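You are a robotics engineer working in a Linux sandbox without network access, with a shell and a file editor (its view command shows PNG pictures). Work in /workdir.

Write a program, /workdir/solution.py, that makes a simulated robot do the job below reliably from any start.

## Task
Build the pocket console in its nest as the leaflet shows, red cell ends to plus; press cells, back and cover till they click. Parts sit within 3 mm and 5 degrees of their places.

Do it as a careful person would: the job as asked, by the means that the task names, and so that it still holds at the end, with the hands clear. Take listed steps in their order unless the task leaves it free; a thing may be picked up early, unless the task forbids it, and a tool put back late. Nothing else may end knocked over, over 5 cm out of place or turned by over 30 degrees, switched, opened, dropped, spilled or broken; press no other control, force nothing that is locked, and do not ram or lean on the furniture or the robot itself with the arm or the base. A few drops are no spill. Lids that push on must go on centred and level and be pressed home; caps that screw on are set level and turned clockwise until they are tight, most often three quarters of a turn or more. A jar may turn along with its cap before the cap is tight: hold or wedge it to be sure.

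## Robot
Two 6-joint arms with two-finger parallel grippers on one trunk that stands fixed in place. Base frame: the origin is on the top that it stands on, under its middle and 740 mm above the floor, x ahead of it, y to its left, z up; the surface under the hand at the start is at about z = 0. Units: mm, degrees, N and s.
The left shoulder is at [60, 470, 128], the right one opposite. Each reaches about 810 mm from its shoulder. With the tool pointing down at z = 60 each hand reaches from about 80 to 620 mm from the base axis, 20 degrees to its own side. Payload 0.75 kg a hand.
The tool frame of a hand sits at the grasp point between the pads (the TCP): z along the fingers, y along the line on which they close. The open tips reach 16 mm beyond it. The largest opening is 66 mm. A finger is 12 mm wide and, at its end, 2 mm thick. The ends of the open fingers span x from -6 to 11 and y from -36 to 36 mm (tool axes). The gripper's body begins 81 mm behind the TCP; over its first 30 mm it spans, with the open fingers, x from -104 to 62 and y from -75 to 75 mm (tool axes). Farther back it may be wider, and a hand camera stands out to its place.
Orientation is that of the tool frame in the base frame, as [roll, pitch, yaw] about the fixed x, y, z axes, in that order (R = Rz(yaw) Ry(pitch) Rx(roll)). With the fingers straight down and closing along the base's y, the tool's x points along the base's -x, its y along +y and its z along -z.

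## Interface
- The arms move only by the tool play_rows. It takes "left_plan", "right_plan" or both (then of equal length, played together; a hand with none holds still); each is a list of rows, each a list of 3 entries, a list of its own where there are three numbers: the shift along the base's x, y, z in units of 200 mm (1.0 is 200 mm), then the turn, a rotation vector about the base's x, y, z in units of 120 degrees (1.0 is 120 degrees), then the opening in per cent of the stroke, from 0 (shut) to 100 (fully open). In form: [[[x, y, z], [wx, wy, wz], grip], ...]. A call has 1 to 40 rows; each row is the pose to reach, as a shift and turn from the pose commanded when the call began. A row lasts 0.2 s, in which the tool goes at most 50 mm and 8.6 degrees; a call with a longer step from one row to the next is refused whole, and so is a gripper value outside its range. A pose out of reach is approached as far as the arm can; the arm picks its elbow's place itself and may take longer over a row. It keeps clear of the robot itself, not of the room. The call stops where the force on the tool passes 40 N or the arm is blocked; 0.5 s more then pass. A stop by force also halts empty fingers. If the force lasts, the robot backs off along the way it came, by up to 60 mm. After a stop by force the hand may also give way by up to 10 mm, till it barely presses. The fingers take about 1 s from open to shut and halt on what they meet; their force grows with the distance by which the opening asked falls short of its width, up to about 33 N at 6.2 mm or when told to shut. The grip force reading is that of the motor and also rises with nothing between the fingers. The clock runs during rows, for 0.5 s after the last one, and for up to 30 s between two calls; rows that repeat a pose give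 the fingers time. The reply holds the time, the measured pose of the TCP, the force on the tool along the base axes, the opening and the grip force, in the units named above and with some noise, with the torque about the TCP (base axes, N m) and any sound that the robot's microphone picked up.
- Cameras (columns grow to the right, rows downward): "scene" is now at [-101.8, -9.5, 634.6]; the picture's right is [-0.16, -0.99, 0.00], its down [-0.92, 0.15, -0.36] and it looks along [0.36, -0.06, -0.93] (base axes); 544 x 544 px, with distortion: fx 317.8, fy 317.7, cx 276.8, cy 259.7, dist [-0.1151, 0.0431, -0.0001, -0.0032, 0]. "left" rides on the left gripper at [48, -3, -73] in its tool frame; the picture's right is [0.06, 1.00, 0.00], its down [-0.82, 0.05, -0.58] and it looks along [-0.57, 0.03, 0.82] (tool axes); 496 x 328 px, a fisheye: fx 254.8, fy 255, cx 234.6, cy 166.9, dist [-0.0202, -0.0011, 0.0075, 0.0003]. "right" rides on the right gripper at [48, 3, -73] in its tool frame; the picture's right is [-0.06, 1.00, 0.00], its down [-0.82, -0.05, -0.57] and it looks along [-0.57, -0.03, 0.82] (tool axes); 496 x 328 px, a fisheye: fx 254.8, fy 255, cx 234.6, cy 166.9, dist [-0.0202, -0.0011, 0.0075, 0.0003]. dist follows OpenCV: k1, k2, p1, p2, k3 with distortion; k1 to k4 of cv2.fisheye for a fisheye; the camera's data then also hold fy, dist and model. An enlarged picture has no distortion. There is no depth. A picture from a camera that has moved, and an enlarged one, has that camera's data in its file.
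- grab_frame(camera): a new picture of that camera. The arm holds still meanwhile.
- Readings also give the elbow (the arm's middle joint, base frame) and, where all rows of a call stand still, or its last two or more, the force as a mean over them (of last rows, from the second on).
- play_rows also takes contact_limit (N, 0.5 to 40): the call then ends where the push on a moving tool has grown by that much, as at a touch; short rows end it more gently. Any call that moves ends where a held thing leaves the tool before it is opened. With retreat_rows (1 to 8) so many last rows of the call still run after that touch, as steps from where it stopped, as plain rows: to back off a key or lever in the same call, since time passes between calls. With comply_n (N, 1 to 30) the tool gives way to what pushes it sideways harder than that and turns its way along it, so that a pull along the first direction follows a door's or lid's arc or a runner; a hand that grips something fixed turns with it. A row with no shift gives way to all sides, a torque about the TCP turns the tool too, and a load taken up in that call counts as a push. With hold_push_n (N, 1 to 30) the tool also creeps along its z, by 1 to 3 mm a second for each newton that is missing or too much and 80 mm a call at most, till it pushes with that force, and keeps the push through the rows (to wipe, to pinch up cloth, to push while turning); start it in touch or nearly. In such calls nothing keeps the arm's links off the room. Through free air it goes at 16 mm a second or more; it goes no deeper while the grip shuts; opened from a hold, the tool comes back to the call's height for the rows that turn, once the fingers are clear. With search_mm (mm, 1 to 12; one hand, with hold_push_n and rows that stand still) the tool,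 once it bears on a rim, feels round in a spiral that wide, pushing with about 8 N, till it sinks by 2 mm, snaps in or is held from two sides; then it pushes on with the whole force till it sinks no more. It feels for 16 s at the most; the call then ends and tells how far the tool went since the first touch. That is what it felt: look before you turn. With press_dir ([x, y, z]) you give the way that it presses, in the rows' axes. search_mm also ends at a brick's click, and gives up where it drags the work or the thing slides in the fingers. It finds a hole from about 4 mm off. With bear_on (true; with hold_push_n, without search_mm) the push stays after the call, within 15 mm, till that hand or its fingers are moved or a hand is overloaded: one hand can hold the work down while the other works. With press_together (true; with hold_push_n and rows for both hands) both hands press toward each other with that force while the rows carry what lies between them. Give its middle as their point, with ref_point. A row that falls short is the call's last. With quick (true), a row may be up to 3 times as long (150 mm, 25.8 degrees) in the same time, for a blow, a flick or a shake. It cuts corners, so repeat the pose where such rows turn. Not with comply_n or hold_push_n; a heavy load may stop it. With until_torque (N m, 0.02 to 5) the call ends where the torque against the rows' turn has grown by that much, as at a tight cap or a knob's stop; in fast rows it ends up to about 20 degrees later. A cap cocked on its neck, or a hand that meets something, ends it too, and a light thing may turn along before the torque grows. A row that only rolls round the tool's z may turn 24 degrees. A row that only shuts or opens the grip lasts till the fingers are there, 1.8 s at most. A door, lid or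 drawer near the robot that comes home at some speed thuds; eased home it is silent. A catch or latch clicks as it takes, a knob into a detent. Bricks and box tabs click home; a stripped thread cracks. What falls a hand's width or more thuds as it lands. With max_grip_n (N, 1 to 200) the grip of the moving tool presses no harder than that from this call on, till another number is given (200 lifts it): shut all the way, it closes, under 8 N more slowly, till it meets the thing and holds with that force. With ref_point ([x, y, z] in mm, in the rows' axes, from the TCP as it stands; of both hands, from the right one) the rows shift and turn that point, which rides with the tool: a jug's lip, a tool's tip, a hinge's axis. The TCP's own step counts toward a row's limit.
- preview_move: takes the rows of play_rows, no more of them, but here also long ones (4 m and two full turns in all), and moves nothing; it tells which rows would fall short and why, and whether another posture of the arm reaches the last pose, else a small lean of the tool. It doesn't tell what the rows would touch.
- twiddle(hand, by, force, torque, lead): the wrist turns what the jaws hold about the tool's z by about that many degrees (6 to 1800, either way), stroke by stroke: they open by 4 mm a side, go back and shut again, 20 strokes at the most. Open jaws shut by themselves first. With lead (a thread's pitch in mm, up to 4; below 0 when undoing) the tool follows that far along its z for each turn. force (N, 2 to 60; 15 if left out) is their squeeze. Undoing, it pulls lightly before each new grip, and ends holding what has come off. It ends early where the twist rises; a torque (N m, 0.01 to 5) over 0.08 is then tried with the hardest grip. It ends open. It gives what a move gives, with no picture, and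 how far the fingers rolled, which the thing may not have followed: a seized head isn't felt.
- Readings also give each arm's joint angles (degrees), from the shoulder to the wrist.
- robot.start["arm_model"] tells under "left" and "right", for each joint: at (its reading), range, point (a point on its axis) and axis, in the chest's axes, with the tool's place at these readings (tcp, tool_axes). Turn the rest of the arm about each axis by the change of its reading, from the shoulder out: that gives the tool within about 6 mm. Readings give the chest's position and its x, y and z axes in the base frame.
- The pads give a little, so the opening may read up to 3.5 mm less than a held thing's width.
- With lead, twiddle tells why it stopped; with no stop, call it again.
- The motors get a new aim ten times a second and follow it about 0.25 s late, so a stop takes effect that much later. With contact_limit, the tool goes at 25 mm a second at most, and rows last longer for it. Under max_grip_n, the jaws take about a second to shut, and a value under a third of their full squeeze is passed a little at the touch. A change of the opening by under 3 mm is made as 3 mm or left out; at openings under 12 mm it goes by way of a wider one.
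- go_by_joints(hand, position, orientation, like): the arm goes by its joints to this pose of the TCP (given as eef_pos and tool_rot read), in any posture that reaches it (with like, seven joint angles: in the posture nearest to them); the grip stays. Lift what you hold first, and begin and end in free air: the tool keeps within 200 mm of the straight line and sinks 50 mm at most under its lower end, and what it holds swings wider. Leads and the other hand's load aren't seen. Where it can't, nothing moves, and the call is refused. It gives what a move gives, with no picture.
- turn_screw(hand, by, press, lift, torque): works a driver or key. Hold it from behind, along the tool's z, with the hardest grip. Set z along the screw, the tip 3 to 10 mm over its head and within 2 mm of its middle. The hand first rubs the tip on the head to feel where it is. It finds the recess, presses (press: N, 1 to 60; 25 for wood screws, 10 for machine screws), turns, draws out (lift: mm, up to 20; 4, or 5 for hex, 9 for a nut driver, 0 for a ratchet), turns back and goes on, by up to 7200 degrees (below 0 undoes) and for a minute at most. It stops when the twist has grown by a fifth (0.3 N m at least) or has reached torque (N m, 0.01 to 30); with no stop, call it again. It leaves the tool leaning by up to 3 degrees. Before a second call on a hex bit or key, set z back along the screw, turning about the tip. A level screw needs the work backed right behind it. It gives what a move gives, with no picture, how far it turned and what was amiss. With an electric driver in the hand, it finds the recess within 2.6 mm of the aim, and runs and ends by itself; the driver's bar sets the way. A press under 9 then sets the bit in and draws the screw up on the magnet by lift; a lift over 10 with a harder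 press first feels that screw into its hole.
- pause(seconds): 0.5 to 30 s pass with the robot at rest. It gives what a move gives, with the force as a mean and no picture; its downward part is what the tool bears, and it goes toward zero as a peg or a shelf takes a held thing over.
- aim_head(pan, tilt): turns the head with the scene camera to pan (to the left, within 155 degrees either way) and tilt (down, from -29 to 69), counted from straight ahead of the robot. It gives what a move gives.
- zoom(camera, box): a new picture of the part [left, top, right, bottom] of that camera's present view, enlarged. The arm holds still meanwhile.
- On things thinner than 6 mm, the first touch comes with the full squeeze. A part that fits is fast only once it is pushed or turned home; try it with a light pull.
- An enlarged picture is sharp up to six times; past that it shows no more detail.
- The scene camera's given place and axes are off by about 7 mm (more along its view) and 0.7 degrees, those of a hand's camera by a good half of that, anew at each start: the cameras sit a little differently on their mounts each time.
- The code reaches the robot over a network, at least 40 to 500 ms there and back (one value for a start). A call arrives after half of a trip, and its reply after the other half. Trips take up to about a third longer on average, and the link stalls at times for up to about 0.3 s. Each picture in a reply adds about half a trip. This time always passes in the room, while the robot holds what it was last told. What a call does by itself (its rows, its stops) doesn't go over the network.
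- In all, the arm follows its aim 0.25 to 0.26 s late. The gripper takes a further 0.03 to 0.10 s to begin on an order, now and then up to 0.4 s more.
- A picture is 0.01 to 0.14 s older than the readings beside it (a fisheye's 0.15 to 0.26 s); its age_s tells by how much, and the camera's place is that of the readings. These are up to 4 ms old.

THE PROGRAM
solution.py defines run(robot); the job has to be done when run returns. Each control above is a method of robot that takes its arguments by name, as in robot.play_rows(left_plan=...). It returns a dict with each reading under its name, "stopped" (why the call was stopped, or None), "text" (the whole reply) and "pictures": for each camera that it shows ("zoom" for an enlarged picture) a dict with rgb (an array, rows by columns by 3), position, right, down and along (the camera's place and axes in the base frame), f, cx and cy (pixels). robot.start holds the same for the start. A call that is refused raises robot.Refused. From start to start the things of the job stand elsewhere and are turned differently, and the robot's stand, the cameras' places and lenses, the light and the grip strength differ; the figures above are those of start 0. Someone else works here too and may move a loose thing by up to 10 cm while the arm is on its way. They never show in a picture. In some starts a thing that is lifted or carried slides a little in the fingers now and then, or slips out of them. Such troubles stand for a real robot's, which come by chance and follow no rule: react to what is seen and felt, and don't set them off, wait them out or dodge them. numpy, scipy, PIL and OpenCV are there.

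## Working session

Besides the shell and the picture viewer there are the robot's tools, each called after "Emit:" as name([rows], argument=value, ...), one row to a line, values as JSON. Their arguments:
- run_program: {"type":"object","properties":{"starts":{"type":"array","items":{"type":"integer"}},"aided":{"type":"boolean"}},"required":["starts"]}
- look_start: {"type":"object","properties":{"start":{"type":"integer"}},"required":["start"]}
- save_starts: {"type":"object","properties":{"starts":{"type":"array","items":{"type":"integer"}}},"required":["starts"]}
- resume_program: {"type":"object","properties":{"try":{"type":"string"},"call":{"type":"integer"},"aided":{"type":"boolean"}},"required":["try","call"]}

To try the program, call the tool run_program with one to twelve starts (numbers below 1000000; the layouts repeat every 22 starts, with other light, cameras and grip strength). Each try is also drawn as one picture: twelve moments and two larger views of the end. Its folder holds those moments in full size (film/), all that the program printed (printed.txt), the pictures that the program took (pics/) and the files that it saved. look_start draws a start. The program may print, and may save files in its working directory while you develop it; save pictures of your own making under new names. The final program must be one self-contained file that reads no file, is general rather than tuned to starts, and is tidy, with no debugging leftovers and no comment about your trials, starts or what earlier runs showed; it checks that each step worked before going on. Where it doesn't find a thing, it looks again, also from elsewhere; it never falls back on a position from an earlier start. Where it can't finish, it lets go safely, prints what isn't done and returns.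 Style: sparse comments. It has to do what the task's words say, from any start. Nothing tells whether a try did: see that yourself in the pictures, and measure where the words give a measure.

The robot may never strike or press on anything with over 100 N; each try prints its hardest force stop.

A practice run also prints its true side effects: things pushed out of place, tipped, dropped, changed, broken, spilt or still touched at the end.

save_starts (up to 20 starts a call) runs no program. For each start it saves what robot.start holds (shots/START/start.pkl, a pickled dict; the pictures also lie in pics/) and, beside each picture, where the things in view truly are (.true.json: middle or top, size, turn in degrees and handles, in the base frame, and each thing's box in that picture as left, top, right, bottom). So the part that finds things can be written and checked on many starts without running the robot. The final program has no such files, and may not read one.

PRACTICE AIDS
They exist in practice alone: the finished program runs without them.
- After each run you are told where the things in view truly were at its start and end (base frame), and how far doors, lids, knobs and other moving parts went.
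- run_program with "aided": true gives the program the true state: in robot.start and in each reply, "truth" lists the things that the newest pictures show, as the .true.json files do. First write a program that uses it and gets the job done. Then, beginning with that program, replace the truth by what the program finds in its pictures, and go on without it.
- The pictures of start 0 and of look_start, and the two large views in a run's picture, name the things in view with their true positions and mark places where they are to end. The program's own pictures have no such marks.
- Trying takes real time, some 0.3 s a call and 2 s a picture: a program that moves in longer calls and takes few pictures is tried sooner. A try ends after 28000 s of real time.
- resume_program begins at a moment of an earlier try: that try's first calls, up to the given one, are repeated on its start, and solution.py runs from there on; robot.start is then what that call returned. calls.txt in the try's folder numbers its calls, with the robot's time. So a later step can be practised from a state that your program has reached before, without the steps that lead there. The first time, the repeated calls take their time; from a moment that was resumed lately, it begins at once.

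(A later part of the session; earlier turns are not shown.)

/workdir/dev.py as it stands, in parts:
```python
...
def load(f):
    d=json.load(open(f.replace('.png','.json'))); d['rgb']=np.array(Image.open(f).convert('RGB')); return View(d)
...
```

```bash
cd /workdir && cat src/g_bench.py src/h_parts.py
```

```text
# ---------------------------------------------------------------- the things on the bench

class Fixture:
    """A tray, or the face in its nest; the calibration keeps its place."""

    def __init__(self, name, calibration, shape, under=None):
        self.name, self.calibration, self.shape, self.under = name, calibration, shape, under

    @staticmethod
    def posed(place):
        return shift(*place[:3]) @ turn(z=place[3])

    @property
    def T(self):
        return self.posed(self.calibration.of(self))


class Part:
    """A loose part; it is on a fixture, another part or a hand, or on nothing while its place is unknown.

    turns is the order of its symmetry about z, and axis the one that it is round about, if any.
    """

    def __init__(self, name, shape, tray, home, base, seat, grips, entry, turns=1, axis=None, click=False):
        self.name, self.shape, self.tray, self.base, self.seat = name, shape, tray, base, seat
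        self.grips, self.entry, self.turns, self.axis, self.click = grips, entry, turns, axis, click
        self.on, self.local = (None, None) if home is None else (tray, shift(*home))
        self.points = np.vstack([skin(solid, max(1.2, shape.size / 25)) for solid in shape.solids])
        self.seated, self.squeeze = False, 15.0

    @property
    def T(self):
        return self.on.T @ self.local

    @property
    def middle(self):
        return apply(self.T, self.shape.middle)

    def put(self, on, T):
        self.on, self.local = on, inv(on.T) @ T

    def like(self, T, other):
        """Of the poses that look the same as T, the one turned most like the other."""
        if self.axis is not None:
            return pose(T[:3, 3], between(other[:3, self.axis], T[:3, self.axis]) @ other[:3, :3])
        return max((T @ turn(z=360 * k / self.turns) for k in range(self.turns)),
                   key=lambda same: np.trace(same[:3, :3].T @ other[:3, :3]))


class Grip:
    """Jaws closing to a width on a band at a height, their ends reaching past it by the bite; or from end to end."""

    def __init__(self, width, height, bite, sides=range(0, 360, 15), endwise=False):
        self.width, self.height, self.bite, self.sides, self.endwise = width, height, bite, sides, endwise

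    def hand(self, side, pitch=0.0):
        tip = turn(x=np.sign(pitch) * 90) if self.endwise else turn(y=pitch)
        return shift(z=self.height) @ turn(z=side) @ tip @ shift(z=-self.bite) @ DOWN

    def pitches(self):
        sizes = np.array([90] if self.endwise else [0, 10, 20, 32, 45, 60, 75, 90, 105, 120, 135, 150])
        return [pitch for pitch in np.unique([sizes, -sizes])]


def parts_list(face, keys, boards):
    across_x, across_y = (-90, 90), (0, 180)
    round_grips = [Grip(12.6, 9.4, 1.4), Grip(12.6, 8.1, 1.7), Grip(12.6, 6.6, 1.2), Grip(11, 5.5, 1.5, endwise=True)]
    board = Part("board", board_shape(), boards, (2, 0, 14.4), face, shift(z=32), [Grip(48, 0.8, 1.2, across_x)], 5.2)
    back = Part("back", back_shape(), boards, (76, 0, 4), face, shift(z=WALL), [Grip(57.8, 11, 2, across_x)], 6, 2,
                click=True)
    return [
        Part("speaker", speaker_shape(), keys, None, face, shift(-16, 47, FLOOR),
             [Grip(11.4, 6.6, 1.6), Grip(18, 1.5, 1.2), Grip(8.1, 4, 1.5, endwise=True)], 2.6, axis=2),
        Part("screen", screen_shape(), keys, (52, 46, 10), face, shift(z=FLOOR), [Grip(49.5, 4.2, 1.7, across_y)], 3.8),
        Part("teal key", round_key_shape(TEAL), keys, None, face, shift(9, 42, 16.8), round_grips, 5.3, axis=2),
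        Part("orange key", round_key_shape(ORANGE), keys, None, face, shift(1, 57, 16.8), round_grips, 5.3, axis=2),
        Part("cross key", cross_key_shape(), keys, None, face, shift(-3, -50, 16.5),
             [Grip(25, 9.3, 1.6), Grip(25, 8, 1.8), Grip(11, 5.5, 1.5, endwise=True)], 5.6, 4),
        *[Part(name, shoulder_key_shape(), keys, (-50.5, home, 10), face, shift(27.55, seat, FLOOR),
               [Grip(7.75, 6.5, 1.7, across_x)], 9.9)
          for name, home, seat in (("left shoulder key", 34, 52), ("right shoulder key", -30, -52))],
        Part("oval pad", oval_pad_shape(), keys, (-2, -58, 10), face, shift(5, 49.5, 24.6) @ turn(z=28.07),
             [Grip(14.7, 4.7, 1.7, across_x)], 3.3, 2),
        Part("round pad", round_pad_shape(), keys, (54, -60, 10), face, shift(-3, -50, 24), [Grip(25.1, 5, 0.9)], 3.6, 4),
        board,
        *[Part(name, cell_shape(), boards, (home, -46, 14.8), board, shift(seat, 0, 7.3), [Grip(10, 0, 2.0, across_x)],
               8.5, axis=1, click=True) for name, home, seat in (("far cell", -56, 13), ("near cell", -88, -13))],
        back,
        Part("cover", cover_shape(), boards, (-72, 46, 11.6), back, shift(z=13.1), [Grip(46.4, 6, 1.5, across_x)], 3.7, 2,
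             click=True)]


def vantage(point, distance, yaw, slant):
    """The hand's pose whose camera sees a point over the fingers, slant degrees from the upright."""
    T = turn(z=yaw) @ turn(y=20 - slant) @ DOWN
    seen = np.array([44, 0, -88]) + rot([0, -20, 0]) @ [0, 0, distance]
    return pose(point - T[:3, :3] @ seen, T[:3, :3])


class Bench:
    """What stands where, and how to get a hand there and look at it."""

    def __init__(self, robot):
        self.robot, self.calibration = robot, Calibration()
        self.head = Head(robot, self.calibration)
        self.left, self.right = (Arm(robot, name, self.calibration) for name in ("left", "right"))
        self.face = Fixture("face", self.calibration, face_shape(), nest_shape())
        self.keys = Fixture("key tray", self.calibration, key_tray_shape())
        self.boards = Fixture("board tray", self.calibration, board_tray_shape())
        self.fixtures, self.parts = [], parts_list(self.face, self.keys, self.boards)

    def bodies(self, *without):
        known = [part for part in self.parts if self.ground(part) is not None]
        return ([TABLE, FEET] + [(fixture.under, fixture.T) for fixture in self.fixtures if fixture.under]
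                + [(thing.shape, thing.T) for thing in self.fixtures + known if thing not in without])

    def ground(self, thing):
        """The fixture or hand that a thing rests on in the end."""
        while isinstance(thing, Part):
            thing = thing.on
        return thing if isinstance(thing, Arm) or thing in self.fixtures else None

    def nearest(self, point):
        return min(self.fixtures, key=lambda f: (f.under or f.shape).clearance(apply(inv(f.T), [point]), 400))

    def level(self, point, *without):
        """The height of what lies under a point."""
        return 200 - cast(self.bodies(*without), np.r_[point[:2], 200], np.array([[0, 0, -1.0]]))[0][0]

    def clearance(self, points, bodies, within=4.0):
        return min(shape.clearance(apply(inv(T), points), within) for shape, T in bodies)

    def room_for(self, hand, width, bodies):
        """The gap that the fingers keep; the hand's bulk must keep 8 mm more."""
        fingers, bulk = hand_points(width)
        return min(self.clearance(apply(hand, fingers), bodies),
                   self.clearance(apply(hand, bulk), bodies + [POST_AND_LEAFLET], 12) - 8)

    # ---- moving

    def travel(self, arm, T):
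        """Goes to a pose over the top of whatever stands between."""
        points = np.vstack(hand_points(round(arm.width)) + ((apply(arm.load.local, arm.load.points),) if arm.load else ()))
        a, b = arm.T[:2, 3], T[:2, 3]
        route = np.linspace(a, b, 2 + int(np.linalg.norm(b - a) / 15))
        reach, top = 45 + (arm.load.shape.size if arm.load else 0), 13.0
        for shape, P in self.bodies(arm.load)[2:]:
            near = cdist(apply(P, shape.middles)[:, :2], route).min(1) < shape.radii + reach
            top = max([top] + [apply(P, np.r_[s.low, s.high])[:, 2].max() for s, n in zip(shape.solids, near) if n])
        ends = [shift(z=max(0.0, top + 8 - apply(P, points)[:, 2].min())) @ P for P in (arm.T, T)]
        arm.move(*[high for high, low in zip(ends, (arm.T, T)) if high[2, 3] > low[2, 3] + 1], T)
        if arm.lost:
            arm.regain()

    def park(self, arm):
        T = shift(205, np.sign(arm.base[1]) * 330, 170) @ DOWN
        if np.linalg.norm(gap(arm.T, T)) > 30:
            self.travel(arm, T)

    def take_turn(self, arm):
        self.park(self.left if arm is self.right else self.right)

    def view_from(self, arm, point, distance, yaws, slant):
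        """Goes to the first of the vantages that is free and in easy reach, and tells its yaw."""
        bodies = self.bodies(arm.load)
        for further in (0, 30, 60):
            for yaw in yaws:
                T = vantage(point, distance + further, yaw, slant)
                if self.room_for(T, round(arm.width), bodies) >= 3.9 and arm.solve(T) is not None:
                    self.travel(arm, T)
                    return yaw
        raise Trouble(f"the {arm.name} hand has no view of {np.round(point)}")

    # ---- fixtures

    def around(self, *without):
        bodies = self.bodies(*without)
        return lambda view: bodies + view.own

    def hunt(self, view, fixture, reach):
        """Fits a fixture that may be well off its expected place."""
        others, shape, best = self.around(fixture)(view), fixture.shape, Fit(fixture.T)
        sight, wide = unit(view.T[:3, 3] - fixture.T[:3, 3]), (20, 20, 20, 5, 5, 5)
        for depth in (0, 8, -8, 16, -16):
            T = slide(view, shape, shift(*depth * sight) @ fixture.T, others, reach, (-6, -3, 0, 3, 6))[0]
            for span in (6, 3):
                moved = [(s, T @ inv(fixture.T) @ P) for s, P in others[2:-len(view.own) or None]]
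                found = fit([view], shape, T, moved + view.own + [(TABLE[0], T)], span, wide)
                T = found.T
            best = max(best, found, key=lambda f: f.score * min(1, f.count / 60))
        return best

    def survey(self, eye, fixture, views=None, centre=None):
        """Measures a fixture, and with it the eye's own errors; gives its pose as seen, or None."""
        views = views or [eye.picture()]
        doubt, found = self.calibration.doubt(eye, fixture), Fit(fixture.T)
        if doubt < 2:
            found = fit(views, fixture.shape, fixture.T, self.around(fixture), 1.5, (2, 2, 1.5, 1, 1, 1), centre=centre)
        if found.score < GOOD + 0.08:
            found = max(found, self.hunt(views[0], fixture, np.clip(3 * doubt, 10, 40)), key=lambda f: f.score)
        if found.score < GOOD or found.count < 40:
            return None
        if np.linalg.norm(gap(found.T, fixture.T)[:2]) > 2.5 + 4 * doubt:
            self.calibration.enter(fixture, self.calibration.of(fixture), [20, 20, 0.3, 10])
        return self.calibration.observe(eye, fixture, found)

    def find_fixture(self, fixture):
        """Searches the head's picture for a fixture."""
        if fixture in self.fixtures:
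            self.fixtures.remove(fixture)
        group = [(shape, np.eye(4)) for shape in (fixture.shape, fixture.under) if shape]
        group += [(part.shape, part.local) for part in self.parts if part.on is fixture]
        sheet = Sheet(self.head.picture(), self.bodies(), np.array([160, 0, 10.0]), (180, 430), 3.0)
        self.fixtures.append(fixture)
        for _, point, yaw in sheet.matches(group, np.arange(-60, 61, 4)):
            self.calibration.enter(fixture, [*point[:2], 0, yaw], [12, 12, 0.7, 3])
            if self.survey(self.head, fixture, [self.head.picture(point, 1.15 * group[0][0].size + 25)]) is not None:
                return
        self.fixtures.remove(fixture)
        raise Trouble(f"the {fixture.name} was not found")

    def calibrate(self, arm, tray):
        self.take_turn(arm)
        inward = -np.sign(arm.base[1])
        arm.find_fingers()
        for fixture, distance, yaw, slant in ((tray, 220, 0, 20), (tray, 190, 90 * inward, 40),
                                              (self.face, 180, 90 * inward, 15), (self.face, 170, 0, 30)):
            for attempt in range(3):
                self.view_from(arm, fixture.T[:3, 3], distance + 25 * attempt, yaw + np.array([0, 25, -25]), slant)
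                if self.survey(arm, fixture) is not None:
                    break
                if attempt:
                    self.park(arm)
                    self.find_fixture(fixture)
            else:
                raise Trouble(f"the {arm.name} hand could not measure the {fixture.name}")


GOOD = 0.62


# ---------------------------------------------------------------- finding and measuring parts

class Finder(Bench):
    def arm_for(self, point):
        return self.left if point[1] > max(self.face.T[1, 3] + 90, 40) else self.right

    def glance(self, arm, point):
        """Checks the hand against the fixture next to a point."""
        fixture = self.nearest(point)
        view = arm.picture()
        found = fit([view], fixture.shape, fixture.T, self.around(fixture), 2.0, (2, 2, 1.5, 1, 1, 1),
                    centre=apply(inv(fixture.T), point))
        if found.score < GOOD or found.count < 40:
            return False
        self.calibration.observe(arm, fixture, found)
        return True

    def spots(self, view, part, middle, half, pitch, count):
        sheet = Sheet(view, self.around(part)(view), middle, (half, half), pitch)
        yaws = [0] if part.axis == 2 or part.turns == 4 else np.arange(0, 360 / part.turns, 10)
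        found = sheet.matches([(part.shape, shift(*-part.shape.middle))], yaws, count)
        return [(merit, point) for merit, point, _ in found if merit > 0.1]

    def candidates(self, part, last):
        """Places where a part may be: near its last, as the head sees the bench, and as the hands do."""
        if last is not None:
            yield last
        fixtures = sorted(self.fixtures, key=lambda f: np.linalg.norm(f.T[:3, 3] - (part.tray.T[:3, 3] if last is None else last)))
        for fixture in fixtures:
            self.park(self.left)
            self.park(self.right)
            middle = fixture.T[:3, 3] + [0, 0, 10 if fixture is not self.face else 20]
            for _, point in self.spots(self.head.picture(middle, 160), part, middle, 150, 1.2, 2):
                yield point
        for fixture in fixtures:
            for x, y in ((0, 0), (-60, -60), (60, -60), (60, 60), (-60, 60)):
                middle = fixture.T[:3, 3] + [x, y, 10]
                arm = self.arm_for(middle)
                self.take_turn(arm)
                self.view_from(arm, middle, 220, YAWS + (180 if x < 0 else 0), 20)
                for _, point in self.spots(arm.picture(), part, middle, 110, 1.0, 1):
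                    yield point

    def study(self, part, point):
        """Looks at a place from several sides, and takes note of the part if it is there."""
        arm, size = self.arm_for(point), part.shape.size
        self.take_turn(arm)
        arm.set_opening(66)
        views, points, yaws = [], [], []
        for slant in (15, 50, 50):
            order = sorted(YAWS, key=lambda yaw: -min([100] + [abs(wrap(yaw - other)) for other in yaws[1:]]))
            yaws.append(self.view_from(arm, point, 100 + 2 * size, order, slant))
            self.glance(arm, point)
            view = arm.picture(point, 2 * size + (14 if views else 30))
            seen = self.spots(view, part, point, 2 * size + (8 if views else 24), size / 14, 1)
            if seen:
                views.append(view)
                points.append(seen[0][1])
                point = meet([view.T[:3, 3] for view in views], points, point)
            elif not views:
                return False
        found = recognise(views, part, point, self.around(part))
        if found.score < GOOD - 0.1 or len(views) < 2:
            return False
        part.put(self.nearest(point), found.T)
        return True

    def locate(self, part):
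        last = part.middle if self.ground(part) is not None else None
        part.on = None
        for point in self.candidates(part, last):
            try:
                if self.study(part, point):
                    return
            except Trouble:
                continue
        raise Trouble(f"the {part.name} was not found")

    def measure(self, arm, part, spread, axes=np.eye(3), reach=5.0):
        """Fits a part that is about where it is thought to be; None if it is not made out there."""
        shape, around = part.shape, self.around(part)
        views = [arm.picture(part.middle, shape.size + reach + 4) if shape.size < 50 else arm.picture()]
        best = Fit(part.T)
        for wide in (False, True):
            T = slide(views[0], shape, part.T, around(views[0]), reach, (-6, 0, 6))[0] if wide else part.T
            found = fit(views, shape, T, around, 1.5, spread, part.T, axes)
            best = max(best, found, key=lambda f: f.score)
            if best.score > GOOD + 0.12:
                break
        return best if best.score > GOOD - 0.1 and best.count > 15 else None


YAWS = np.array([0, 30, -30, 60, -60, 90, -90, 120, -120, 150, -150, 180])
```

```bash
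cd /workdir && cat src/i_job.py; cat exp/e10.py exp/log.py build.sh
```

```text
# ---------------------------------------------------------------- handling

def slant(hand):
    return 180 - lean(hand)


def cramp(room):
    """A cost that rises as the fingers' room shrinks."""
    return 4.0 / (min(room, 3.0) + 1.2) - 0.95


class Builder(Finder):
    def reachable(self, arm, hand):
        return all(arm.solve(T) is not None for T in (hand, hand @ shift(z=-25)))

    def swing(self, arm, hand):
        """A small cost for hands that are tilted, or turned far from the arm's own direction."""
        q = arm.solve(hand)
        return 0.02 * slant(hand) + 0.002 * abs(q[5]) + 0.01 * max(0.0, abs(q[5]) - 140)

    def seating(self, arm, part, hold, width):
        """The cost and pose, on its base, of the best way to seat a part that is held so; or None."""
        best, bodies = None, self.bodies(part)
        for spin in np.arange(0, 360, 15 if part.axis == 2 else 360 / part.turns):
            seat = part.seat @ turn(z=spin)
            hand = part.base.T @ seat @ inv(hold)
            if slant(hand) < 25 and self.reachable(arm, hand):
                room = self.room_for(hand, round(width) + 3, bodies)
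                cost = self.swing(arm, hand) + cramp(max(room, -1))
                if room > -0.3 and (best is None or cost < best[0]):
                    best = cost, seat
        return best

    def resting(self, arm, part, hold, width):
        """The pose in which to lay a held part on its tray as nearly upright as may be; or None."""
        bodies, tray, options = self.bodies(part), part.tray, []
        ball = np.c_[circle(0, 0, part.shape.size + 1, 12), np.full(12, 3.0)]
        spots = [apply(tray.T, spot) for spot in lattice([0, 0, 4.0], (72, 72), 6.0).reshape(-1, 3)]
        raised = [(shape, T) for shape, T in bodies if shape is not tray.shape]
        raised.append((Shape([s for s in tray.shape.solids if s.middle[2] > 4]), tray.T))
        spots.sort(key=lambda spot: -self.clearance(np.vstack([ball, [0, 0, 3]]) + spot, raised[2:], 8.0)
                   + 0.02 * np.linalg.norm(spot - tray.T[:3, 3] - [20, 40, 0]))
        upright = pose(R=between(hold[:3, 2], [0, 0, -1.0]))
        lacking = rotvec(upright)
        for allowed in (50, 44, 38, 30, 20, 10, 0):
            tipped = pose(R=rot(lacking * min(1.0, allowed / max(np.linalg.norm(lacking), 1e-6))))
            for spot in spots[:2]:
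                for yaw in YAWS:
                    hand = turn(z=yaw) @ DOWN @ tipped
                    points = apply(hand @ hold, part.points)
                    hand = shift(*spot - [*apply(hand @ hold, part.shape.middle)[:2], points[:, 2].min()]) @ hand
                    if self.reachable(arm, hand):
                        room = self.room_for(hand, round(width) + 4, bodies)
                        if room > 0.3:
                            options.append((self.swing(arm, hand) + cramp(room), hand @ hold))
            if options:
                return min(options, key=lambda option: option[0])[1]
        return None

    def choose_grasp(self, arm, part):
        """The grip, the hand's pose on the part and the opening that serve best."""
        bodies, options, best = self.bodies(part), [], None
        for rank, grip in enumerate(part.grips):
            for pitch in grip.pitches():
                fingers = apply(grip.hand(grip.sides[0], pitch), hand_points(grip.width + 1.0)[0])
                if part.shape.clearance(fingers, 1.0) < 0:
                    continue
                detours = (abs(pitch) > 22) + 0.6 * (abs(pitch) > 62) + grip.endwise
                for side in grip.sides:
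                    hand = part.T @ grip.hand(side, pitch)
                    if slant(hand) < 52:
                        options.append((0.3 * rank + 0.03 * abs(pitch) + 0.02 * slant(hand) + 4 * detours, grip, side, pitch))
        seatings = {}
        for least, grip, side, pitch in sorted(options, key=lambda option: option[0]):
            if best and least + 0.4 > best[0]:
                break
            local = grip.hand(side, pitch)
            hand = part.T @ local
            if not self.reachable(arm, hand):
                continue
            room, spare = max((self.room_for(hand, round(grip.width) + spare, bodies) * spare / 8, spare) for spare in (8, 4))
            if room < -0.3:
                continue
            key = grip, pitch, side if part.axis != 2 else 0
            if key not in seatings:
                seatings[key] = (self.seating(arm, part, inv(local), grip.width) or [4.0 * (abs(pitch) < 22)])[0]
            cost = least + self.swing(arm, hand) - 0.02 * slant(hand) + cramp(room) + seatings[key]
            if (best is None or cost < best[0]) and arm.can_go([arm.joints(hand)]):
                best = cost, grip, local, round(grip.width) + spare
        if best is None:
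            raise Trouble(f"there is no way to take hold of the {part.name}")
        return best[1:]

    def pick(self, arm, part):
        grip, local, opening = self.choose_grasp(arm, part)

        def hand(back):
            return part.T @ local @ shift(z=-back)

        self.take_turn(arm)
        arm.opening = min(66, opening + 14)
        self.travel(arm, hand(24))
        self.glance(arm, part.middle)
        before, found = part.T, self.measure(arm, part, (6, 6, 0.4, 1.5, 1.5, 6))
        if found is None:
            raise Lost(f"the {part.name} is not where it was")
        part.put(part.on, part.like(found.T, before) if part.axis is not None else found.T)
        arm.opening = min(66, opening)
        arm.align(hand(0))
        arm.creep(hand(10), (0.8, 2.0), 6.0)
        arm.align(hand(0))
        left = arm.creep(hand(0), (0.5, 0.45))
        if np.linalg.norm(left) > 1.3:
            raise Trouble(f"the fingers did not get round the {part.name}")
        arm.squeeze = part.squeeze
        arm.set_opening(0)
        if not -4 < arm.width - grip.width < 1.5:
            arm.set_opening(opening)
            raise Lost(f"the {part.name} was not gripped")
        part.put(arm, part.T)
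        part.local[1, 3] -= apply(part.local, [0, 0, grip.height])[1]
        arm.load, arm.span = part, grip.width
        arm.creep(shift(z=5) @ arm.T, (1.5, 2.0), tries=6)
        arm.move(shift(z=20) @ arm.T)

    def look_in_hand(self, arm):
        part = arm.load
        found = self.measure(arm, part, (2, 0.3, 0.4, 1, 4, 1), arm.T[:3, :3], 4.0)
        if found is None:
            raise Trouble(f"the {part.name} is not seen in the hand")
        part.put(arm, found.T)

    def let_go(self, arm, on, spare=3):
        part, arm.load = arm.load, None
        part.put(on, part.T)
        arm.set_opening(arm.span + spare)
        arm.creep(arm.T @ shift(z=-7), (1.5, 2.0), 2.5, tries=7)
        arm.move(arm.T @ shift(z=-17))

    def set_down(self, arm):
        part = arm.load
        rest = self.resting(arm, part, part.local, arm.span)
        if rest is None:
            raise Trouble(f"there is no place to lay the {part.name} down")
        hand = rest @ inv(part.local)
        self.travel(arm, shift(z=16) @ hand)
        self.glance(arm, rest[:3, 3])
        arm.creep(shift(z=3) @ hand, (1.5, 1.5), 6.0)
        arm.sink(hand)
        self.let_go(arm, part.tray, 5)

    def seat(self, arm, seat):
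        part = arm.load

        def hand(up):
            return shift(z=up) @ part.base.T @ seat @ inv(part.local)

        self.travel(arm, hand(part.entry + 16))
        for attempt in range(3):
            self.glance(arm, apply(part.base.T, seat[:3, 3]))
            self.look_in_hand(arm)
            arm.align(hand(0))
            arm.creep(hand(part.entry + 5), (0.7, 1.5), 6.0)
            arm.align(hand(0), 1.0, min(1.0, 20 / part.shape.size))
            self.glance(arm, apply(part.base.T, seat[:3, 3]))
            arm.creep(hand(part.entry + 1.5), (0.3, 0.7))
            left = arm.sink(hand(0))
            for radius in (2.0, 3.5):
                if left > 1.0:
                    arm.stir(radius, 1.5)
                    left = arm.sink(hand(0))
            if left <= 1.0:
                return self.let_go(arm, part.base)
            arm.creep(hand(part.entry + 8), (2.0, 2.0), tries=8)
        raise Trouble(f"the {part.name} does not go into its seat")

    def sits(self, arm, part):
        """Looks whether a part lies in its place."""
        self.glance(arm, part.middle)
        found = self.measure(arm, part, (2, 2, 0.3, 5, 5, 4))
        if found is None:
            return False
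        part.put(part.base, found.T)
        goal = part.base.T @ part.seat
        miss = gap(goal @ shift(*part.shape.middle), part.like(found.T, goal) @ shift(*part.shape.middle))
        return np.linalg.norm(miss[:3]) < 1.3 and np.linalg.norm(miss[3:]) < 4

    def fit_in(self, part):
        if self.ground(part) is None:
            self.locate(part)
        for attempt in range(5):
            arm = self.arm_for(part.middle)
            self.pick(arm, part)
            self.look_in_hand(arm)
            seating = self.seating(arm, part, part.local, arm.span)
            if seating is None:
                self.set_down(arm)
                self.locate(part)
                continue
            self.seat(arm, seating[1])
            part.seated = self.sits(arm, part)
            return
def run(robot):
    try:
        b=Builder(robot)
        for f in (b.face,b.keys,b.boards): b.find_fixture(f)
        b.park(b.left); b.park(b.right)
        b.calibrate(b.right,b.keys)
        for p in b.parts:
            if p.on is None: b.locate(p)
        for p in b.parts[:NPARTS]: b.fit_in(p)
        b.park(b.right)
    except Exception: say(traceback.format_exc()[-900:])
    finally: dump()
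NPARTS=9


import pickle, time
LOG=[]; _P=[]
def say(*a):
    _P.append(' '.join(str(np.round(x,2)) if isinstance(x,(float,np.ndarray,np.floating)) else str(x) for x in a)); open('say.txt','a').write(_P[-1]+'\n')
np.set_printoptions(precision=2,suppress=True,linewidth=200)
NPIC=[0]; VIEWS={}; NOW=[0.0]; BENCH=[None]
_pic=Eye.picture
def _picture(self,point=None,radius=0.0):
    v=_pic(self,point,radius); NPIC[0]+=1; v.n=NPIC[0]; v.eye=self.name; v.width=getattr(self,'width',0)
    d={k:x for k,x in v.__dict__.items() if k not in('rgb','own','gradients')}; d['hand']=self.T; d['t']=NOW[0]; d['q']=getattr(self,'q',None)
    d['jpg']=cv2.imencode('.jpg',v.rgb[...,::-1],[cv2.IMWRITE_JPEG_QUALITY,96,cv2.IMWRITE_JPEG_SAMPLING_FACTOR,cv2.IMWRITE_JPEG_SAMPLING_FACTOR_444])[1]
    b=BENCH[0]
    if b: d['world']={t.name:t.T for t in b.fixtures+[p for p in b.parts if b.ground(p) is not None]}
    VIEWS[v.n]=d
    return v
Eye.picture=_picture
_read=Arm.read
def _rd(self,reply):
    _read(self,reply); NOW[0]=reply['time']
    LOG.append(dict(kind='read',arm=self.name,t=reply['time'],q=self.q.copy(),T=self.T if self in self.calibration.slots else None,cmd=getattr(self,'command',None),w=self.width,opening=getattr(self,'opening',66),f=reply[self.name+'_ft_force'],ff=reply[self.name+'_finger_force'],stopped=reply.get('stopped'),truth=reply.get('truth'),
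       extra={k:v for k,v in reply.items() if not k.startswith(('left','right','chest','head','pictures','text','truth','time','stopped','arm_model'))}))
    if LOG[-1]['extra'] or reply.get('stopped'): say('     EXTRA',LOG[-1]['extra'],reply.get('stopped'))
Arm.read=_rd
import traceback
def _short(x):
    if isinstance(x,Fit): return f'Fit({x.score:.2f},{int(x.count)})'
    if isinstance(x,(Part,Fixture,Eye)): return x.name
    if isinstance(x,np.ndarray) and x.shape==(4,4): return f'<{x[0,3]:.1f} {x[1,3]:.1f} {x[2,3]:.1f} l{lean(x):.0f}>'
    if isinstance(x,np.ndarray): return str(x) if x.size<7 else '..'
    if isinstance(x,(float,np.floating)): return f'{x:.2f}'
    if isinstance(x,(tuple,list)): return '('+' '.join(_short(y) for y in x[:7])+')'
    if isinstance(x,Grip): return f'grip{x.width}/{x.height}'
    return str(x)[:40]
DEPTH=[0]
def watch(cls,name,args=True):
    f=getattr(cls,name)
    def g(self,*a,**k):
        t0=NOW[0]; n0=len(LOG); DEPTH[0]+=1; r='?'
        try:
            r=f(self,*a,**k); return r
        except Exception as e: r='!! '+str(e); raise
        finally:
            DEPTH[0]-=1; calls=sum(l['kind']=='read' for l in LOG[n0:])
            say(f'{t0:4.0f}+{NOW[0]-t0:<3.0f}#{NPIC[0]:<3}'+' '*DEPTH[0]+name,*([_short(x) for x in a[:args if args is not True else 9]] if args else []),f'[{calls}]','->',r if isinstance(r,str) else _short(r))
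            LOG.append(dict(kind='call',name=name,t0=t0,t=NOW[0],n0=n0,a=[x for x in a if isinstance(x,np.ndarray)]))
    setattr(cls,name,g)
for n in ('creep','sink','stir','push'): watch(Arm,n,1)
for n in ('study','locate','measure','choose_grasp','resting','pick','set_down','seat','sits','let_go','fit_in'): watch(Builder,n,2)
_lih=Builder.look_in_hand
def _look(self,arm):
    L=arm.load.local.copy(); _lih(self,arm); m=shift(*arm.load.shape.middle); say('     in hand moved',gap(L@m,arm.load.local@m),'width',arm.width)
Builder.look_in_hand=_look
_fit=fit
def fit(views,shape,T,*a,**k):
    F=_fit(views,shape,T,*a,**k); b=BENCH[0]
    name=([t.name for t in [b.face,b.keys,b.boards]+b.parts if t.shape is shape] or ['other'])[0] if b else '?'
    LOG.append(dict(kind='fit',name=name,views=[getattr(v,'n',0) for v in views],T0=T,T=F.T,score=F.score,count=F.count,t=NOW[0]))
    return F
_obs=Calibration.observe
def _observe(self,eye,fixture,found):
    c=shift(*apply(inv(found.T),found.centre)); d=gap(fixture.T@c,found.T@c); T=_obs(self,eye,fixture,found)
    say(f'{NOW[0]:4.0f}    #{NPIC[0]:<3}   obs',eye.name,fixture.name,found.score,int(found.count),d); return T
Calibration.observe=_observe
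_bi=Bench.__init__
def _binit(self,robot):
    _bi(self,robot); BENCH[0]=self
Bench.__init__=_binit
def dump(): pickle.dump(dict(log=LOG,views=VIEWS),open('log.pkl','wb'))
#!/bin/sh
cat src/*.py exp/log.py exp/$1.py > ${2:-solution.py}
```

```bash
cd /workdir && cat mock.py dev2.py
```

```text
"""python mock.py START [file]: runs solution.py on a crude local robot"""
import sys,os,pickle,json,glob,time,copy
import numpy as np
S=int(sys.argv[1]); path=os.path.abspath(sys.argv[2] if len(sys.argv)>2 else 'solution.py')
os.makedirs(f'/workdir/mockrun/{S}',exist_ok=True); os.chdir(f'/workdir/mockrun/{S}')
for f in glob.glob('*'): os.remove(f)
exec(compile(''.join(open(f).read() for f in sorted(glob.glob('/workdir/src/[a-g]_*.py'))),'mocksrc','exec'))
rng=np.random.default_rng(S)
class Robot:
    class Refused(Exception): pass
    def __init__(s):
        s.start=st=pickle.load(open(f'/workdir/shots/{S}/start.pkl','rb')); s.t=0.0; s.n=0
        th={}
        for f in sorted(glob.glob(f'/workdir/shots/{S}/pics/*.true.json')):
            for t in json.load(open(f))['things']:
                if abs(t['centre'][1])<450: th[t['name']]=t
        P=lambda n:shift(*th[n]['centre'][:2])@turn(z=th[n]['yaw']+90)
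        class Fx: pass
        s.fx=[Fx(),Fx(),Fx()]
        for f,T in zip(s.fx,(P('console face') if 'console face' in th else shift(170,-30),P('screen module')@shift(-52,-46),P('console main board')@shift(-2,0))): f.T=T
        s.parts=parts_list(*s.fx); s.static=[TABLE,FEET,(face_shape(),s.fx[0].T),(nest_shape(),s.fx[0].T),(key_tray_shape(),s.fx[1].T),(board_tray_shape(),s.fx[2].T)]
        s.pose={}
        for p in s.parts:
            if p.on: s.pose[p]=p.T
            if p.name=='back': s.pose[p]=P('console back')@shift(z=4)
            if not p.on:
                t=[v for k,v in th.items() if p.name.split()[0] in k][0]; best=None
                for az in range(0,360,15):
                    T=shift(*t['centre'])@turn(z=az)@turn(y=t['tilt'])@turn(z=t['yaw']-az)@shift(*-p.shape.middle)
                    c=min(sh.clearance(apply(inv(B)@T,p.points),3) for sh,B in s.static)+rng.random()*.2
                    if best is None or c>best[0]: best=c,T
                s.pose[p]=best[1]; s.fall(p,False)
        s.A={}
        for n in('left','right'):
            a=Fx(); a.ch=Chain(st['arm_model'][n],shift(z=128)); a.cmd=pose(st[n+'_eef_pos'],Rotation.from_euler('xyz',st[n+'_tool_rot'],degrees=True).as_matrix())
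            a.qc=a.ch.ik(a.cmd,np.array(st[n+'_joint angles'])[a.ch.live]); a.q=a.qc.copy(); a.off=rng.normal(size=6)*[.5,.4,.3,2.5,2.5,2.5]; a.w=66.; a.held=None
            a.cam=inv(a.cmd@TIP)@View(st['pictures'][n]).T; a.true=nudge(a.cam,rng.normal(size=6)*[2,2,2,.3,.3,.3]); s.A[n]=a
        s.head=View(st['pictures']['scene']).T; s.head_true=nudge(s.head,rng.normal(size=6)*[4,4,5,.4,.4,.4])
    def others(s,p): return s.static+[(o.shape,T) for o,T in s.pose.items() if o is not p]
    def fall(s,p,right=True):
        T=s.pose[p]
        if right and lean(T)<32: m=apply(T,p.shape.middle); T=shift(*m)@pose(R=between(T[:3,2],[0,0,1]))@shift(*-m)@T
        c=lambda T:min(sh.clearance(apply(inv(B)@T,p.points),3) for sh,B in s.others(p)); k=0
        while c(T)<-.3 and k<8: T=shift(z=.2)@T; k+=1
        for _ in range(60):
            if c(shift(z=-.15)@T)<-.1: break
            T=shift(z=-max(.15,c(T)))@T
        s.pose[p]=T
    def hand(s,a): return a.ch.fk(a.q+a.off)@TIP
    def reply(s,**k):
        r=dict(time=s.t,stopped=None,text='',**k)
        for n,a in s.A.items():
            T=a.ch.fk(a.q); r.update({n+'_eef_pos':list(T[:3,3].round(1)),n+'_tool_rot':list(Rotation.from_matrix(T[:3,:3]).as_euler('xyz',degrees=True).round(1)),n+'_joint angles':list(np.insert(a.q,2,0).round(1)),n+'_grip_width':a.w,n+'_ft_force':[0,0,0],n+'_finger_force':0})
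        return r
    def preview_move(s,**k): return {'text':'all reached'}
    def pause(s,seconds): s.t+=seconds; return s.reply()
    def go_by_joints(s,hand,position,orientation,like):
        a=s.A[hand]; a.cmd=pose(position,Rotation.from_euler('xyz',orientation,degrees=True).as_matrix()); s.t+=1; return s.reply()
    def aim_head(s,pan,tilt): return s.reply()
    def play_rows(s,**k):
        n=[x for x in k if x.endswith('_plan')][0]; rows=k[n]; a=s.A[n[:-5]]; C=last=a.cmd; assert 1<=len(rows)<=40; json.dumps(k)
        for d,w,g in rows:
            T=nudge(C,np.r_[np.array(d)*200,np.array(w)*120]); e=gap(last,T); last=T; assert np.linalg.norm(e[:3])<=50 and np.linalg.norm(e[3:])<=8.6 and 0<=g<=100
            a.qc=a.ch.ik(T,a.qc); assert np.all(a.qc>a.ch.range[:,0]) and np.all(a.qc<a.ch.range[:,1]),a.qc
            c=a.qc+[0,.5,.85,0,.05,0]; b=np.array([.17,1,.45,.1,.15,.13]); q=np.clip(a.q,c-b,c+b); q+=(c-q)*np.array([.1,.01,.15,.15,.15,.15]); q0=a.q; a.q=q; s.t+=.2
            H=s.hand(a); pts=apply(H,hand_points(round(a.w))[0])
            if a.held: s.pose[a.held]=H@a.rel; pts=np.vstack([pts,apply(s.pose[a.held],a.held.points)])
            c=min(sh.clearance(apply(inv(B),pts),1) for sh,B in s.others(a.held))
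            if c<-.7: print(f'  mock: t={s.t:.0f} overlap {c:.1f} at',H[:3,3].round(),a.held and a.held.name)
        a.cmd=last; s.t+=.7; g=round(g*.66); H=s.hand(a)
        if a.held and g>a.w: p=a.held; a.held=None; s.fall(p)
        if not a.held:
            for p,T in s.pose.items():
                L=apply(inv(H)@T,p.points); L=L[(abs(L[:,0])<5)&(L[:,2]<.6)&(L[:,2]>-25)&(abs(L[:,1])<a.w/2+1)]
                if len(L) and np.ptp(L[:,1])>g: a.held=p; a.rel=shift(y=-(L[:,1].max()+L[:,1].min())/2)@inv(H)@T; a.w=np.ptp(L[:,1])-.3; s.pose[p]=H@a.rel; break
            else: a.w=float(g)
        return s.reply()
    def render(s,camera,box=None):
        d=dict(s.start['pictures'][camera]); v=View(d); bodies=s.others(None)
        if camera=='scene': v.T,true=s.head,s.head_true
        else: a=s.A[camera]; v.T=a.ch.fk(a.q)@TIP@a.cam; true=s.hand(a)@a.true; bodies=bodies+[(jaws(round(a.w*2)/2),s.hand(a))]
        T0=v.T; v.T=np.eye(4)
        if box is not None:
            r=v.rays(np.array([box[:2],box[2:],[box[0],box[3]],[box[2],box[1]]])); r=r[:,:2]/r[:,2:]; lo,hi=r.min(0),r.max(0); N=300; f=N/(hi-lo).max()
            d=dict(rgb=np.zeros((N,N,3)),f=f,cx=-lo[0]*f,cy=-lo[1]*f,right=d['right'],down=d['down'],along=d['along'],position=d['position']); v=View(d)
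        v.T=true; px=np.stack(np.meshgrid(np.arange(v.size[0]),np.arange(v.size[1])),-1).reshape(-1,2)
        px=px+rng.uniform(-.5,.5,px.shape); rays=v.rays(px); dist,col,_=cast(bodies,true[:3,3],rays); p=true[:3,3]+rays*np.minimum(dist,1e4)[:,None]
        col=np.where(np.isnan(col),np.where(np.abs(p[:,1:2])>360,60,150+14*np.sin(p[:,2:])*3),col)
        d['rgb']=np.clip(cv2.GaussianBlur(col.reshape(v.size[1],v.size[0],3),(0,0),.8)+rng.normal(size=(v.size[1],v.size[0],3))*2,0,255).astype(np.uint8)
        d.update(position=T0[:3,3],right=T0[:3,0],down=T0[:3,1],along=T0[:3,2]); return d
    def grab_frame(s,camera): return {'pictures':{camera:s.render(camera)}}
    def zoom(s,camera,box): json.dumps(box); return {'pictures':{'zoom':s.render(camera,box)}}
r=Robot(); t0=time.time(); G={'MOCK':r}; exec(compile(open(path).read(),path,'exec'),G)
try: G['run'](r)
finally:
    print('sim',round(r.t),'real',round(time.time()-t0))
    for p in r.parts:
        goal=(r.pose[p.base] if p.base in r.pose else p.base.T)@p.seat; d=gap(goal,p.like(r.pose[p],goal))
        if np.abs(d[:3]).max()<15: print(p.name,d.round(1),end='; ')
import pickle,json,glob,sys,os,time
src=''.join(open(f).read() for f in sorted(glob.glob('/workdir/src/*.py')))
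open('/workdir/_all.py','w').write(src)
_d=open('/workdir/dev.py').read()
exec(compile(src,'/workdir/_all.py','exec'))
exec(_d[_d.index('def start(s)'):])
_l=open('/workdir/exp/lib0.py').read(); exec(_l[_l.index('def pack('):_l.index('def jump(')])
np.set_printoptions(precision=2,suppress=True,linewidth=200)
def truth(s):
    th={}
    for f in sorted(glob.glob(f'/workdir/shots/{s}/pics/*.true.json')):
        for t in json.load(open(f))['things']: th.setdefault((t['name'],tuple(round(c) for c in t.get('centre',[0]))),t)
    return list(th.values())
```

View /workdir/start0/pics/000_scene.png

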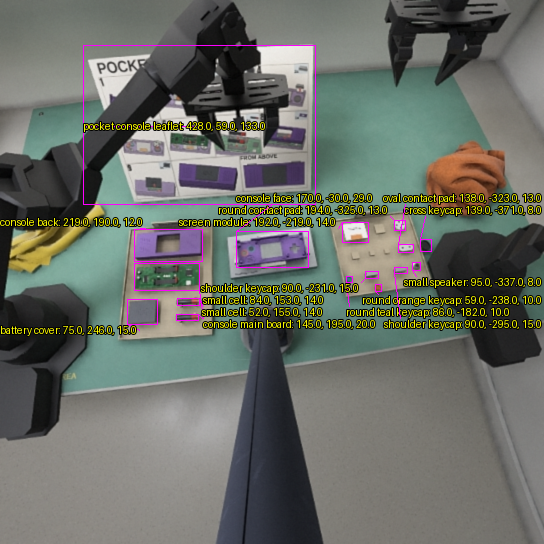

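```bash
cd /workdir && cat dev.py | sed -n '/def start(s)/,$p'; cat t10.py; cat mont.py; ls runs; python - <<'E'
import json,glob
for s in range(20):
    th={}
    for f in sorted(glob.glob(f'/workdir/shots/{s}/pics/*.true.json')):
        for t in json.load(open(f))['things']: th[t['name']]=t
    print(s,'; '.join(f"{k.split()[0][:5]} {[round(c) for c in t['centre']]} t{t.get('tilt')}" for k,t in th.items() if any(w in k for w in('speaker','teal','orange','cross'))))
E
```

```text
def start(s): return pickle.load(open(f'/workdir/shots/{s}/start.pkl','rb'))
def chain(st,side): return Chain(st['arm_model'][side],pose([0,0,128]))
COL=[(200,0,0),(0,0,220),(0,150,0),(200,120,0),(150,0,150),(0,160,160)]
def plot(series,w=700,h=220,title='',dots=False,ylim=None):
    im=np.full((h,w,3),255,np.uint8)
    S=[(np.arange(len(s)),np.asarray(s)) if not isinstance(s,tuple) else (np.asarray(s[0]),np.asarray(s[1])) for s in series]
    x0=min(s[0].min() for s in S);x1=max(s[0].max() for s in S);y0=min(s[1].min() for s in S);y1=max(s[1].max() for s in S)
    if ylim: y0,y1=ylim
    f=lambda x,y:(int(50+(x-x0)/(x1-x0+1e-9)*(w-60)),int(h-18-(y-y0)/(y1-y0+1e-9)*(h-30)))
    for v in np.linspace(y0,y1,5):
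        cv2.line(im,f(x0,v),f(x1,v),(220,220,220)); cv2.putText(im,f'{v:.2f}',(0,f(x0,v)[1]+3),0,.35,(0,0,0))
    for v in np.linspace(x0,x1,5): cv2.putText(im,f'{v:.2f}',(f(v,y0)[0]-20,h-3),0,.35,(0,0,0))
    for k,(x,y) in enumerate(S):
        P=[f(a,b) for a,b in zip(x,y)]
        for p in P: cv2.circle(im,p,2,COL[k%6],-1)
        if not dots: cv2.polylines(im,[np.array(P)],False,COL[k%6],1,cv2.LINE_AA)
    cv2.putText(im,title,(60,12),0,.45,(0,0,0))
    return im
def savepng(f,im): cv2.imwrite(f,np.ascontiguousarray(im[...,::-1]))
from PIL import Image
def load(f):
    d=json.load(open(f.replace('.png','.json'))); d['rgb']=np.array(Image.open(f).convert('RGB')); return View(d)
def ortho(v,T,z,xr,yr,s=10,grid=5,vert=None):
    """picture of plane z of frame T; up=+x, left=+y"""
    xs=xr[1]-np.arange(int((xr[1]-xr[0])*s))/s; ys=yr[1]-np.arange(int((yr[1]-yr[0])*s))/s
    X,Y=np.meshgrid(xs,ys,indexing='ij'); P=np.stack([X,Y,np.full_like(X,z)],-1)
    px=v.project(apply(T,P)).astype(np.float32); im=cv2.remap(v.rgb,px,None,cv2.INTER_CUBIC)
    if grid:
        o=im.copy()
        for x in np.arange(np.ceil(xr[0]/grid)*grid,xr[1],grid):
            r=int(round((xr[1]-x)*s)); cv2.line(o,(0,r),(o.shape[1],r),(255,255,255))
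        for y in np.arange(np.ceil(yr[0]/grid)*grid,yr[1],grid):
            r=int(round((yr[1]-y)*s)); cv2.line(o,(r,0),(r,o.shape[0]),(255,255,255))
        im=cv2.addWeighted(im,.75,o,.25,0)
        for x in np.arange(np.ceil(xr[0]/grid)*grid,xr[1],grid): cv2.putText(im,f'{x:g}',(0,int((xr[1]-x)*s)+4),0,.38,(255,255,0))
        for y in np.arange(np.ceil(yr[0]/grid)*grid,yr[1],grid): cv2.putText(im,f'{y:g}',(int((yr[1]-y)*s)-8,10),0,.38,(255,255,0))
    return im
def overlay(v,bodies,others=(),k=1,count=1500,gain=1.0,match=True,im=None):
    if im is None: im=cv2.resize(np.clip(255*(v.rgb/255.)**(1/gain),0,255).astype(np.uint8),None,fx=k,fy=k,interpolation=cv2.INTER_CUBIC)
    for i,(sh,T) in enumerate(bodies):
        if not len(sh.edges): continue
        t=Trace(v,sh,T,[b for j,b in enumerate(bodies) if j!=i]+list(others),count)
        if not len(t.points): continue
        off=t.match(T,2.5); px,_=t.place(T)
        for p,o,s in zip(px,off,t.strength):
            q=(p+.5)*k-.5; cv2.circle(im,(int(q[0]*8),int(q[1]*8)),5,(255,255,0) if (abs(o)<1.2 and s>.3) else (255,0,0),-1,cv2.LINE_AA,3)
    return im
def grid_im(ims,cols):
    h=max(i.shape[0] for i in ims);w=max(i.shape[1] for i in ims); rows=-(-len(ims)//cols); M=np.zeros((h*rows,w*cols,3),np.uint8)
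    for k,i in enumerate(ims): M[k//cols*h:k//cols*h+i.shape[0],k%cols*w:k%cols*w+i.shape[1]]=i
    return M
def label(im,t): cv2.putText(im,t,(3,im.shape[0]-6),0,.45,(255,255,255),1,cv2.LINE_AA); return im
def pics(run,pred=lambda t:True):
    L=pickle.load(open(f'/workdir/runs/{run}/log.pkl','rb')); out=[]
    for l in L:
        if l.get('pics') and 'tag' in l and pred(l['tag']):
            v=unpack(list(l['pics'].values())[0]); v.tag=l['tag']; v.n=l['n']; v.log=l; out.append(v)
    return out
def _mount(s):
    R=np.array([[0.06*s,1,0],[-.82,.05*s,-.575],[-.572,.032*s,.82]]).T; u,_,v=np.linalg.svd(R); return pose([48,-3*s,-73],u@v)
MOUNT={'left':_mount(1),'right':_mount(-1)}
from dev2 import *
import os
class Fx: pass
def groups(run,side,tag):
    G=[]
    for v in pics(run,lambda t:t[0]==side and t[1]==tag):
        if v.tag[2]=='wide': G.append([])
        G[-1].append(v)
    return G
NAMES={'orange key':'round orange keycap','teal key':'round teal keycap','cross key':'cross keycap','speaker':'small speaker'}
def data10(run):
    P,poses=pickle.load(open('keys.pkl','rb')); fx=[Fx(),Fx(),Fx()]; fx[0].T=shift(170,-30); fx[1].T=shift(140,-265); fx[2].T=shift(140,200)
    parts=parts_list(*fx); V=[]
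    bodies=[TABLE,FEET,(key_tray_shape(),fx[1].T),(nest_shape(),fx[0].T)]+[(p.shape,p.T) for p in parts if p.on is fx[1]]
    for k,gr in enumerate(groups(run,'right','keys')):
        M=shift(140,-265,0)@inv(poses[run,gr[0].n])
        for v in gr: v.T=M@v.T; v.own=[(jaws(66),v.T@inv(MOUNT['right'])@TIP)]; v.g=k; V.append(v)
    return parts,V,(lambda v:bodies+v.own)
if __name__=='__main__':
    ims=[]; rng=np.random.default_rng(0)
    for run in('010_start17','010_start7'):
        parts,V,around=data10(run); tr={t['name']:t for t in truth(int(run[9:]))}
        for p in parts:
            if p.name not in NAMES: continue
            t=tr[NAMES[p.name]]; c=np.array(t['centre']); W={v.g:v for v in V if v.tag[2]==NAMES[p.name] and v.inside(v.project(c),60)}
            for pair in ((1,3),(0,6),(5,7),(1,2)):
                if not all(g in W for g in pair): continue
                vs=[W[g] for g in pair]; t0=time.time(); F=recognise(vs,p,c+rng.normal(size=3)*1.0,around)
                print(run,p.name,pair,'%.2f'%F.score,int(F.count),apply(F.T,p.shape.middle)-c,'tilt %.0f/%d'%(lean(F.T),t['tilt']),F.T[:3,2],'yaw %.0f/%d'%(wrap(heading(F.T),90),wrap(t['yaw'],90)),'%.1fs'%(time.time()-t0))
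                if pair==(1,3) or pair==(0,6): ims+=[cv2.resize(overlay(v,[(p.shape,F.T)],around(v),count=150,gain=1.5),(200,200)) for v in vs]
    savepng('v/a.png',grid_im(ims,8))
import sys
from PIL import Image, ImageDraw
def mont(files,out,cols=3,scale=1.0,label=True):
    ims=[Image.open(f).convert('RGB') for f in files]
    w=max(i.width for i in ims); h=max(i.height for i in ims)
    w=int(w*scale); h=int(h*scale)
    rows=(len(ims)+cols-1)//cols
    M=Image.new('RGB',(w*cols,h*rows))
    for k,i in enumerate(ims):
        i=i.resize((int(i.width*scale),int(i.height*scale)),Image.LANCZOS)
        if label: ImageDraw.Draw(i).text((2,2),'/'.join(files[k].replace('/pics','').split('/')[-2:]),fill=(255,255,0))
        M.paste(i,((k%cols)*w,(k//cols)*h))
    M.save(out)
if __name__=='__main__':
    mont(sys.argv[4:],sys.argv[1],int(sys.argv[2]),float(sys.argv[3]))
002_start1
003_start0
004_start1
004_start10
004_start2
004_start3
004_start4
004_start5
004_start6
004_start7
004_start8
004_start9
005_start0
006_start0
007_start0
008_start0
008_start11
008_start6
009_start0
010_start17
010_start7
011_start17
012_start17
012_start7
013_start17
014_start17
015_start17
0 small [95, -337, 8] t0; cross [139, -371, 8] t15; round [59, -238, 10] t6; round [86, -182, 10] t0
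1 small [62, -183, 11] t22; cross [91, -335, 10] t0; round [136, -161, 6] t0; round [43, -210, 6] t74
2 small [44, -255, 9] t52; cross [139, -193, 13] t22; round [59, -189, 10] t6; round [103, -349, 10] t0
3 small [110, -347, 8] t0; cross [199, -276, 16] t0; round [84, -186, 10] t90; round [190, -160, 6] t71
4 small [58, -172, 14] t0; cross [98, -162, 10] t39; round [239, -180, 6] t0; round [195, -297, 10] t71
5 small [170, -167, 9] t60; cross [191, -281, 16] t0; round [223, -163, 6] t0; round [70, -345, 10] t0
6 small [61, -190, 11] t24; cross [194, -279, 16] t0; round [121, -217, 10] t0; round [69, -335, 10] t0
7 small [111, -178, 12] t32; cross [57, -213, 14] t42; round [239, -187, 6] t0; round [65, -290, 10] t0
8 small [125, -177, 12] t32; cross [121, -273, 10] t3; round [87, -180, 10] t0; round [61, -305, 10] t0
9 small [132, -366, 9] t49; cross [194, -279, 16] t0; round [52, -204, 16] t0; round [123, -224, 10] t0
10 small [187, -275, 14] t0; cross [141, -163, 11] t56; round [74, -335, 10] t0; round [72, -197, 10] t0; teal [220, 660, 9] t0
11 small [43, -121, 9] t43; cross [92, -317, 11] t49; round [77, -130, 10] t0; round [58, -207, 10] t6
12 small [62, -339, 11] t22; cross [128, -251, 14] t37; round [206, -181, 10] t71; round [69, -164, 6] t16
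13 small [52, -194, 8] t0; cross [111, -179, 14] t41; round [126, -248, 16] t0; round [181, -297, 10] t90; orang [299, -530, 30] tNone
14 small [141, -282, 14] t0; cross [77, -186, 10] t0; round [61, -337, 10] t0; round [44, -250, 6] t84; orang [299, -530, 30] tNone
15 small [31, -193, 4] t180; cross [194, -279, 16] t0; round [161, -278, 10] t0; round [133, -179, 10] t6
16 small [178, -164, 9] t52; cross [194, -279, 16] t0; round [154, -277, 10] t71; round [69, -349, 10] t71
17 small [65, -349, 11] t24; cross [69, -187, 10] t0; round [188, -159, 6] t71; round [112, -186, 10] t71
18 small [95, -192, 8] t0; cross [194, -279, 16] t0; round [174, -162, 6] t0; round [58, -161, 6] t0
19 small [87, -346, 8] t0; cross [43, -225, 11] t44; round [86, -197, 10] t0; round [158, -223, 10] t90
```

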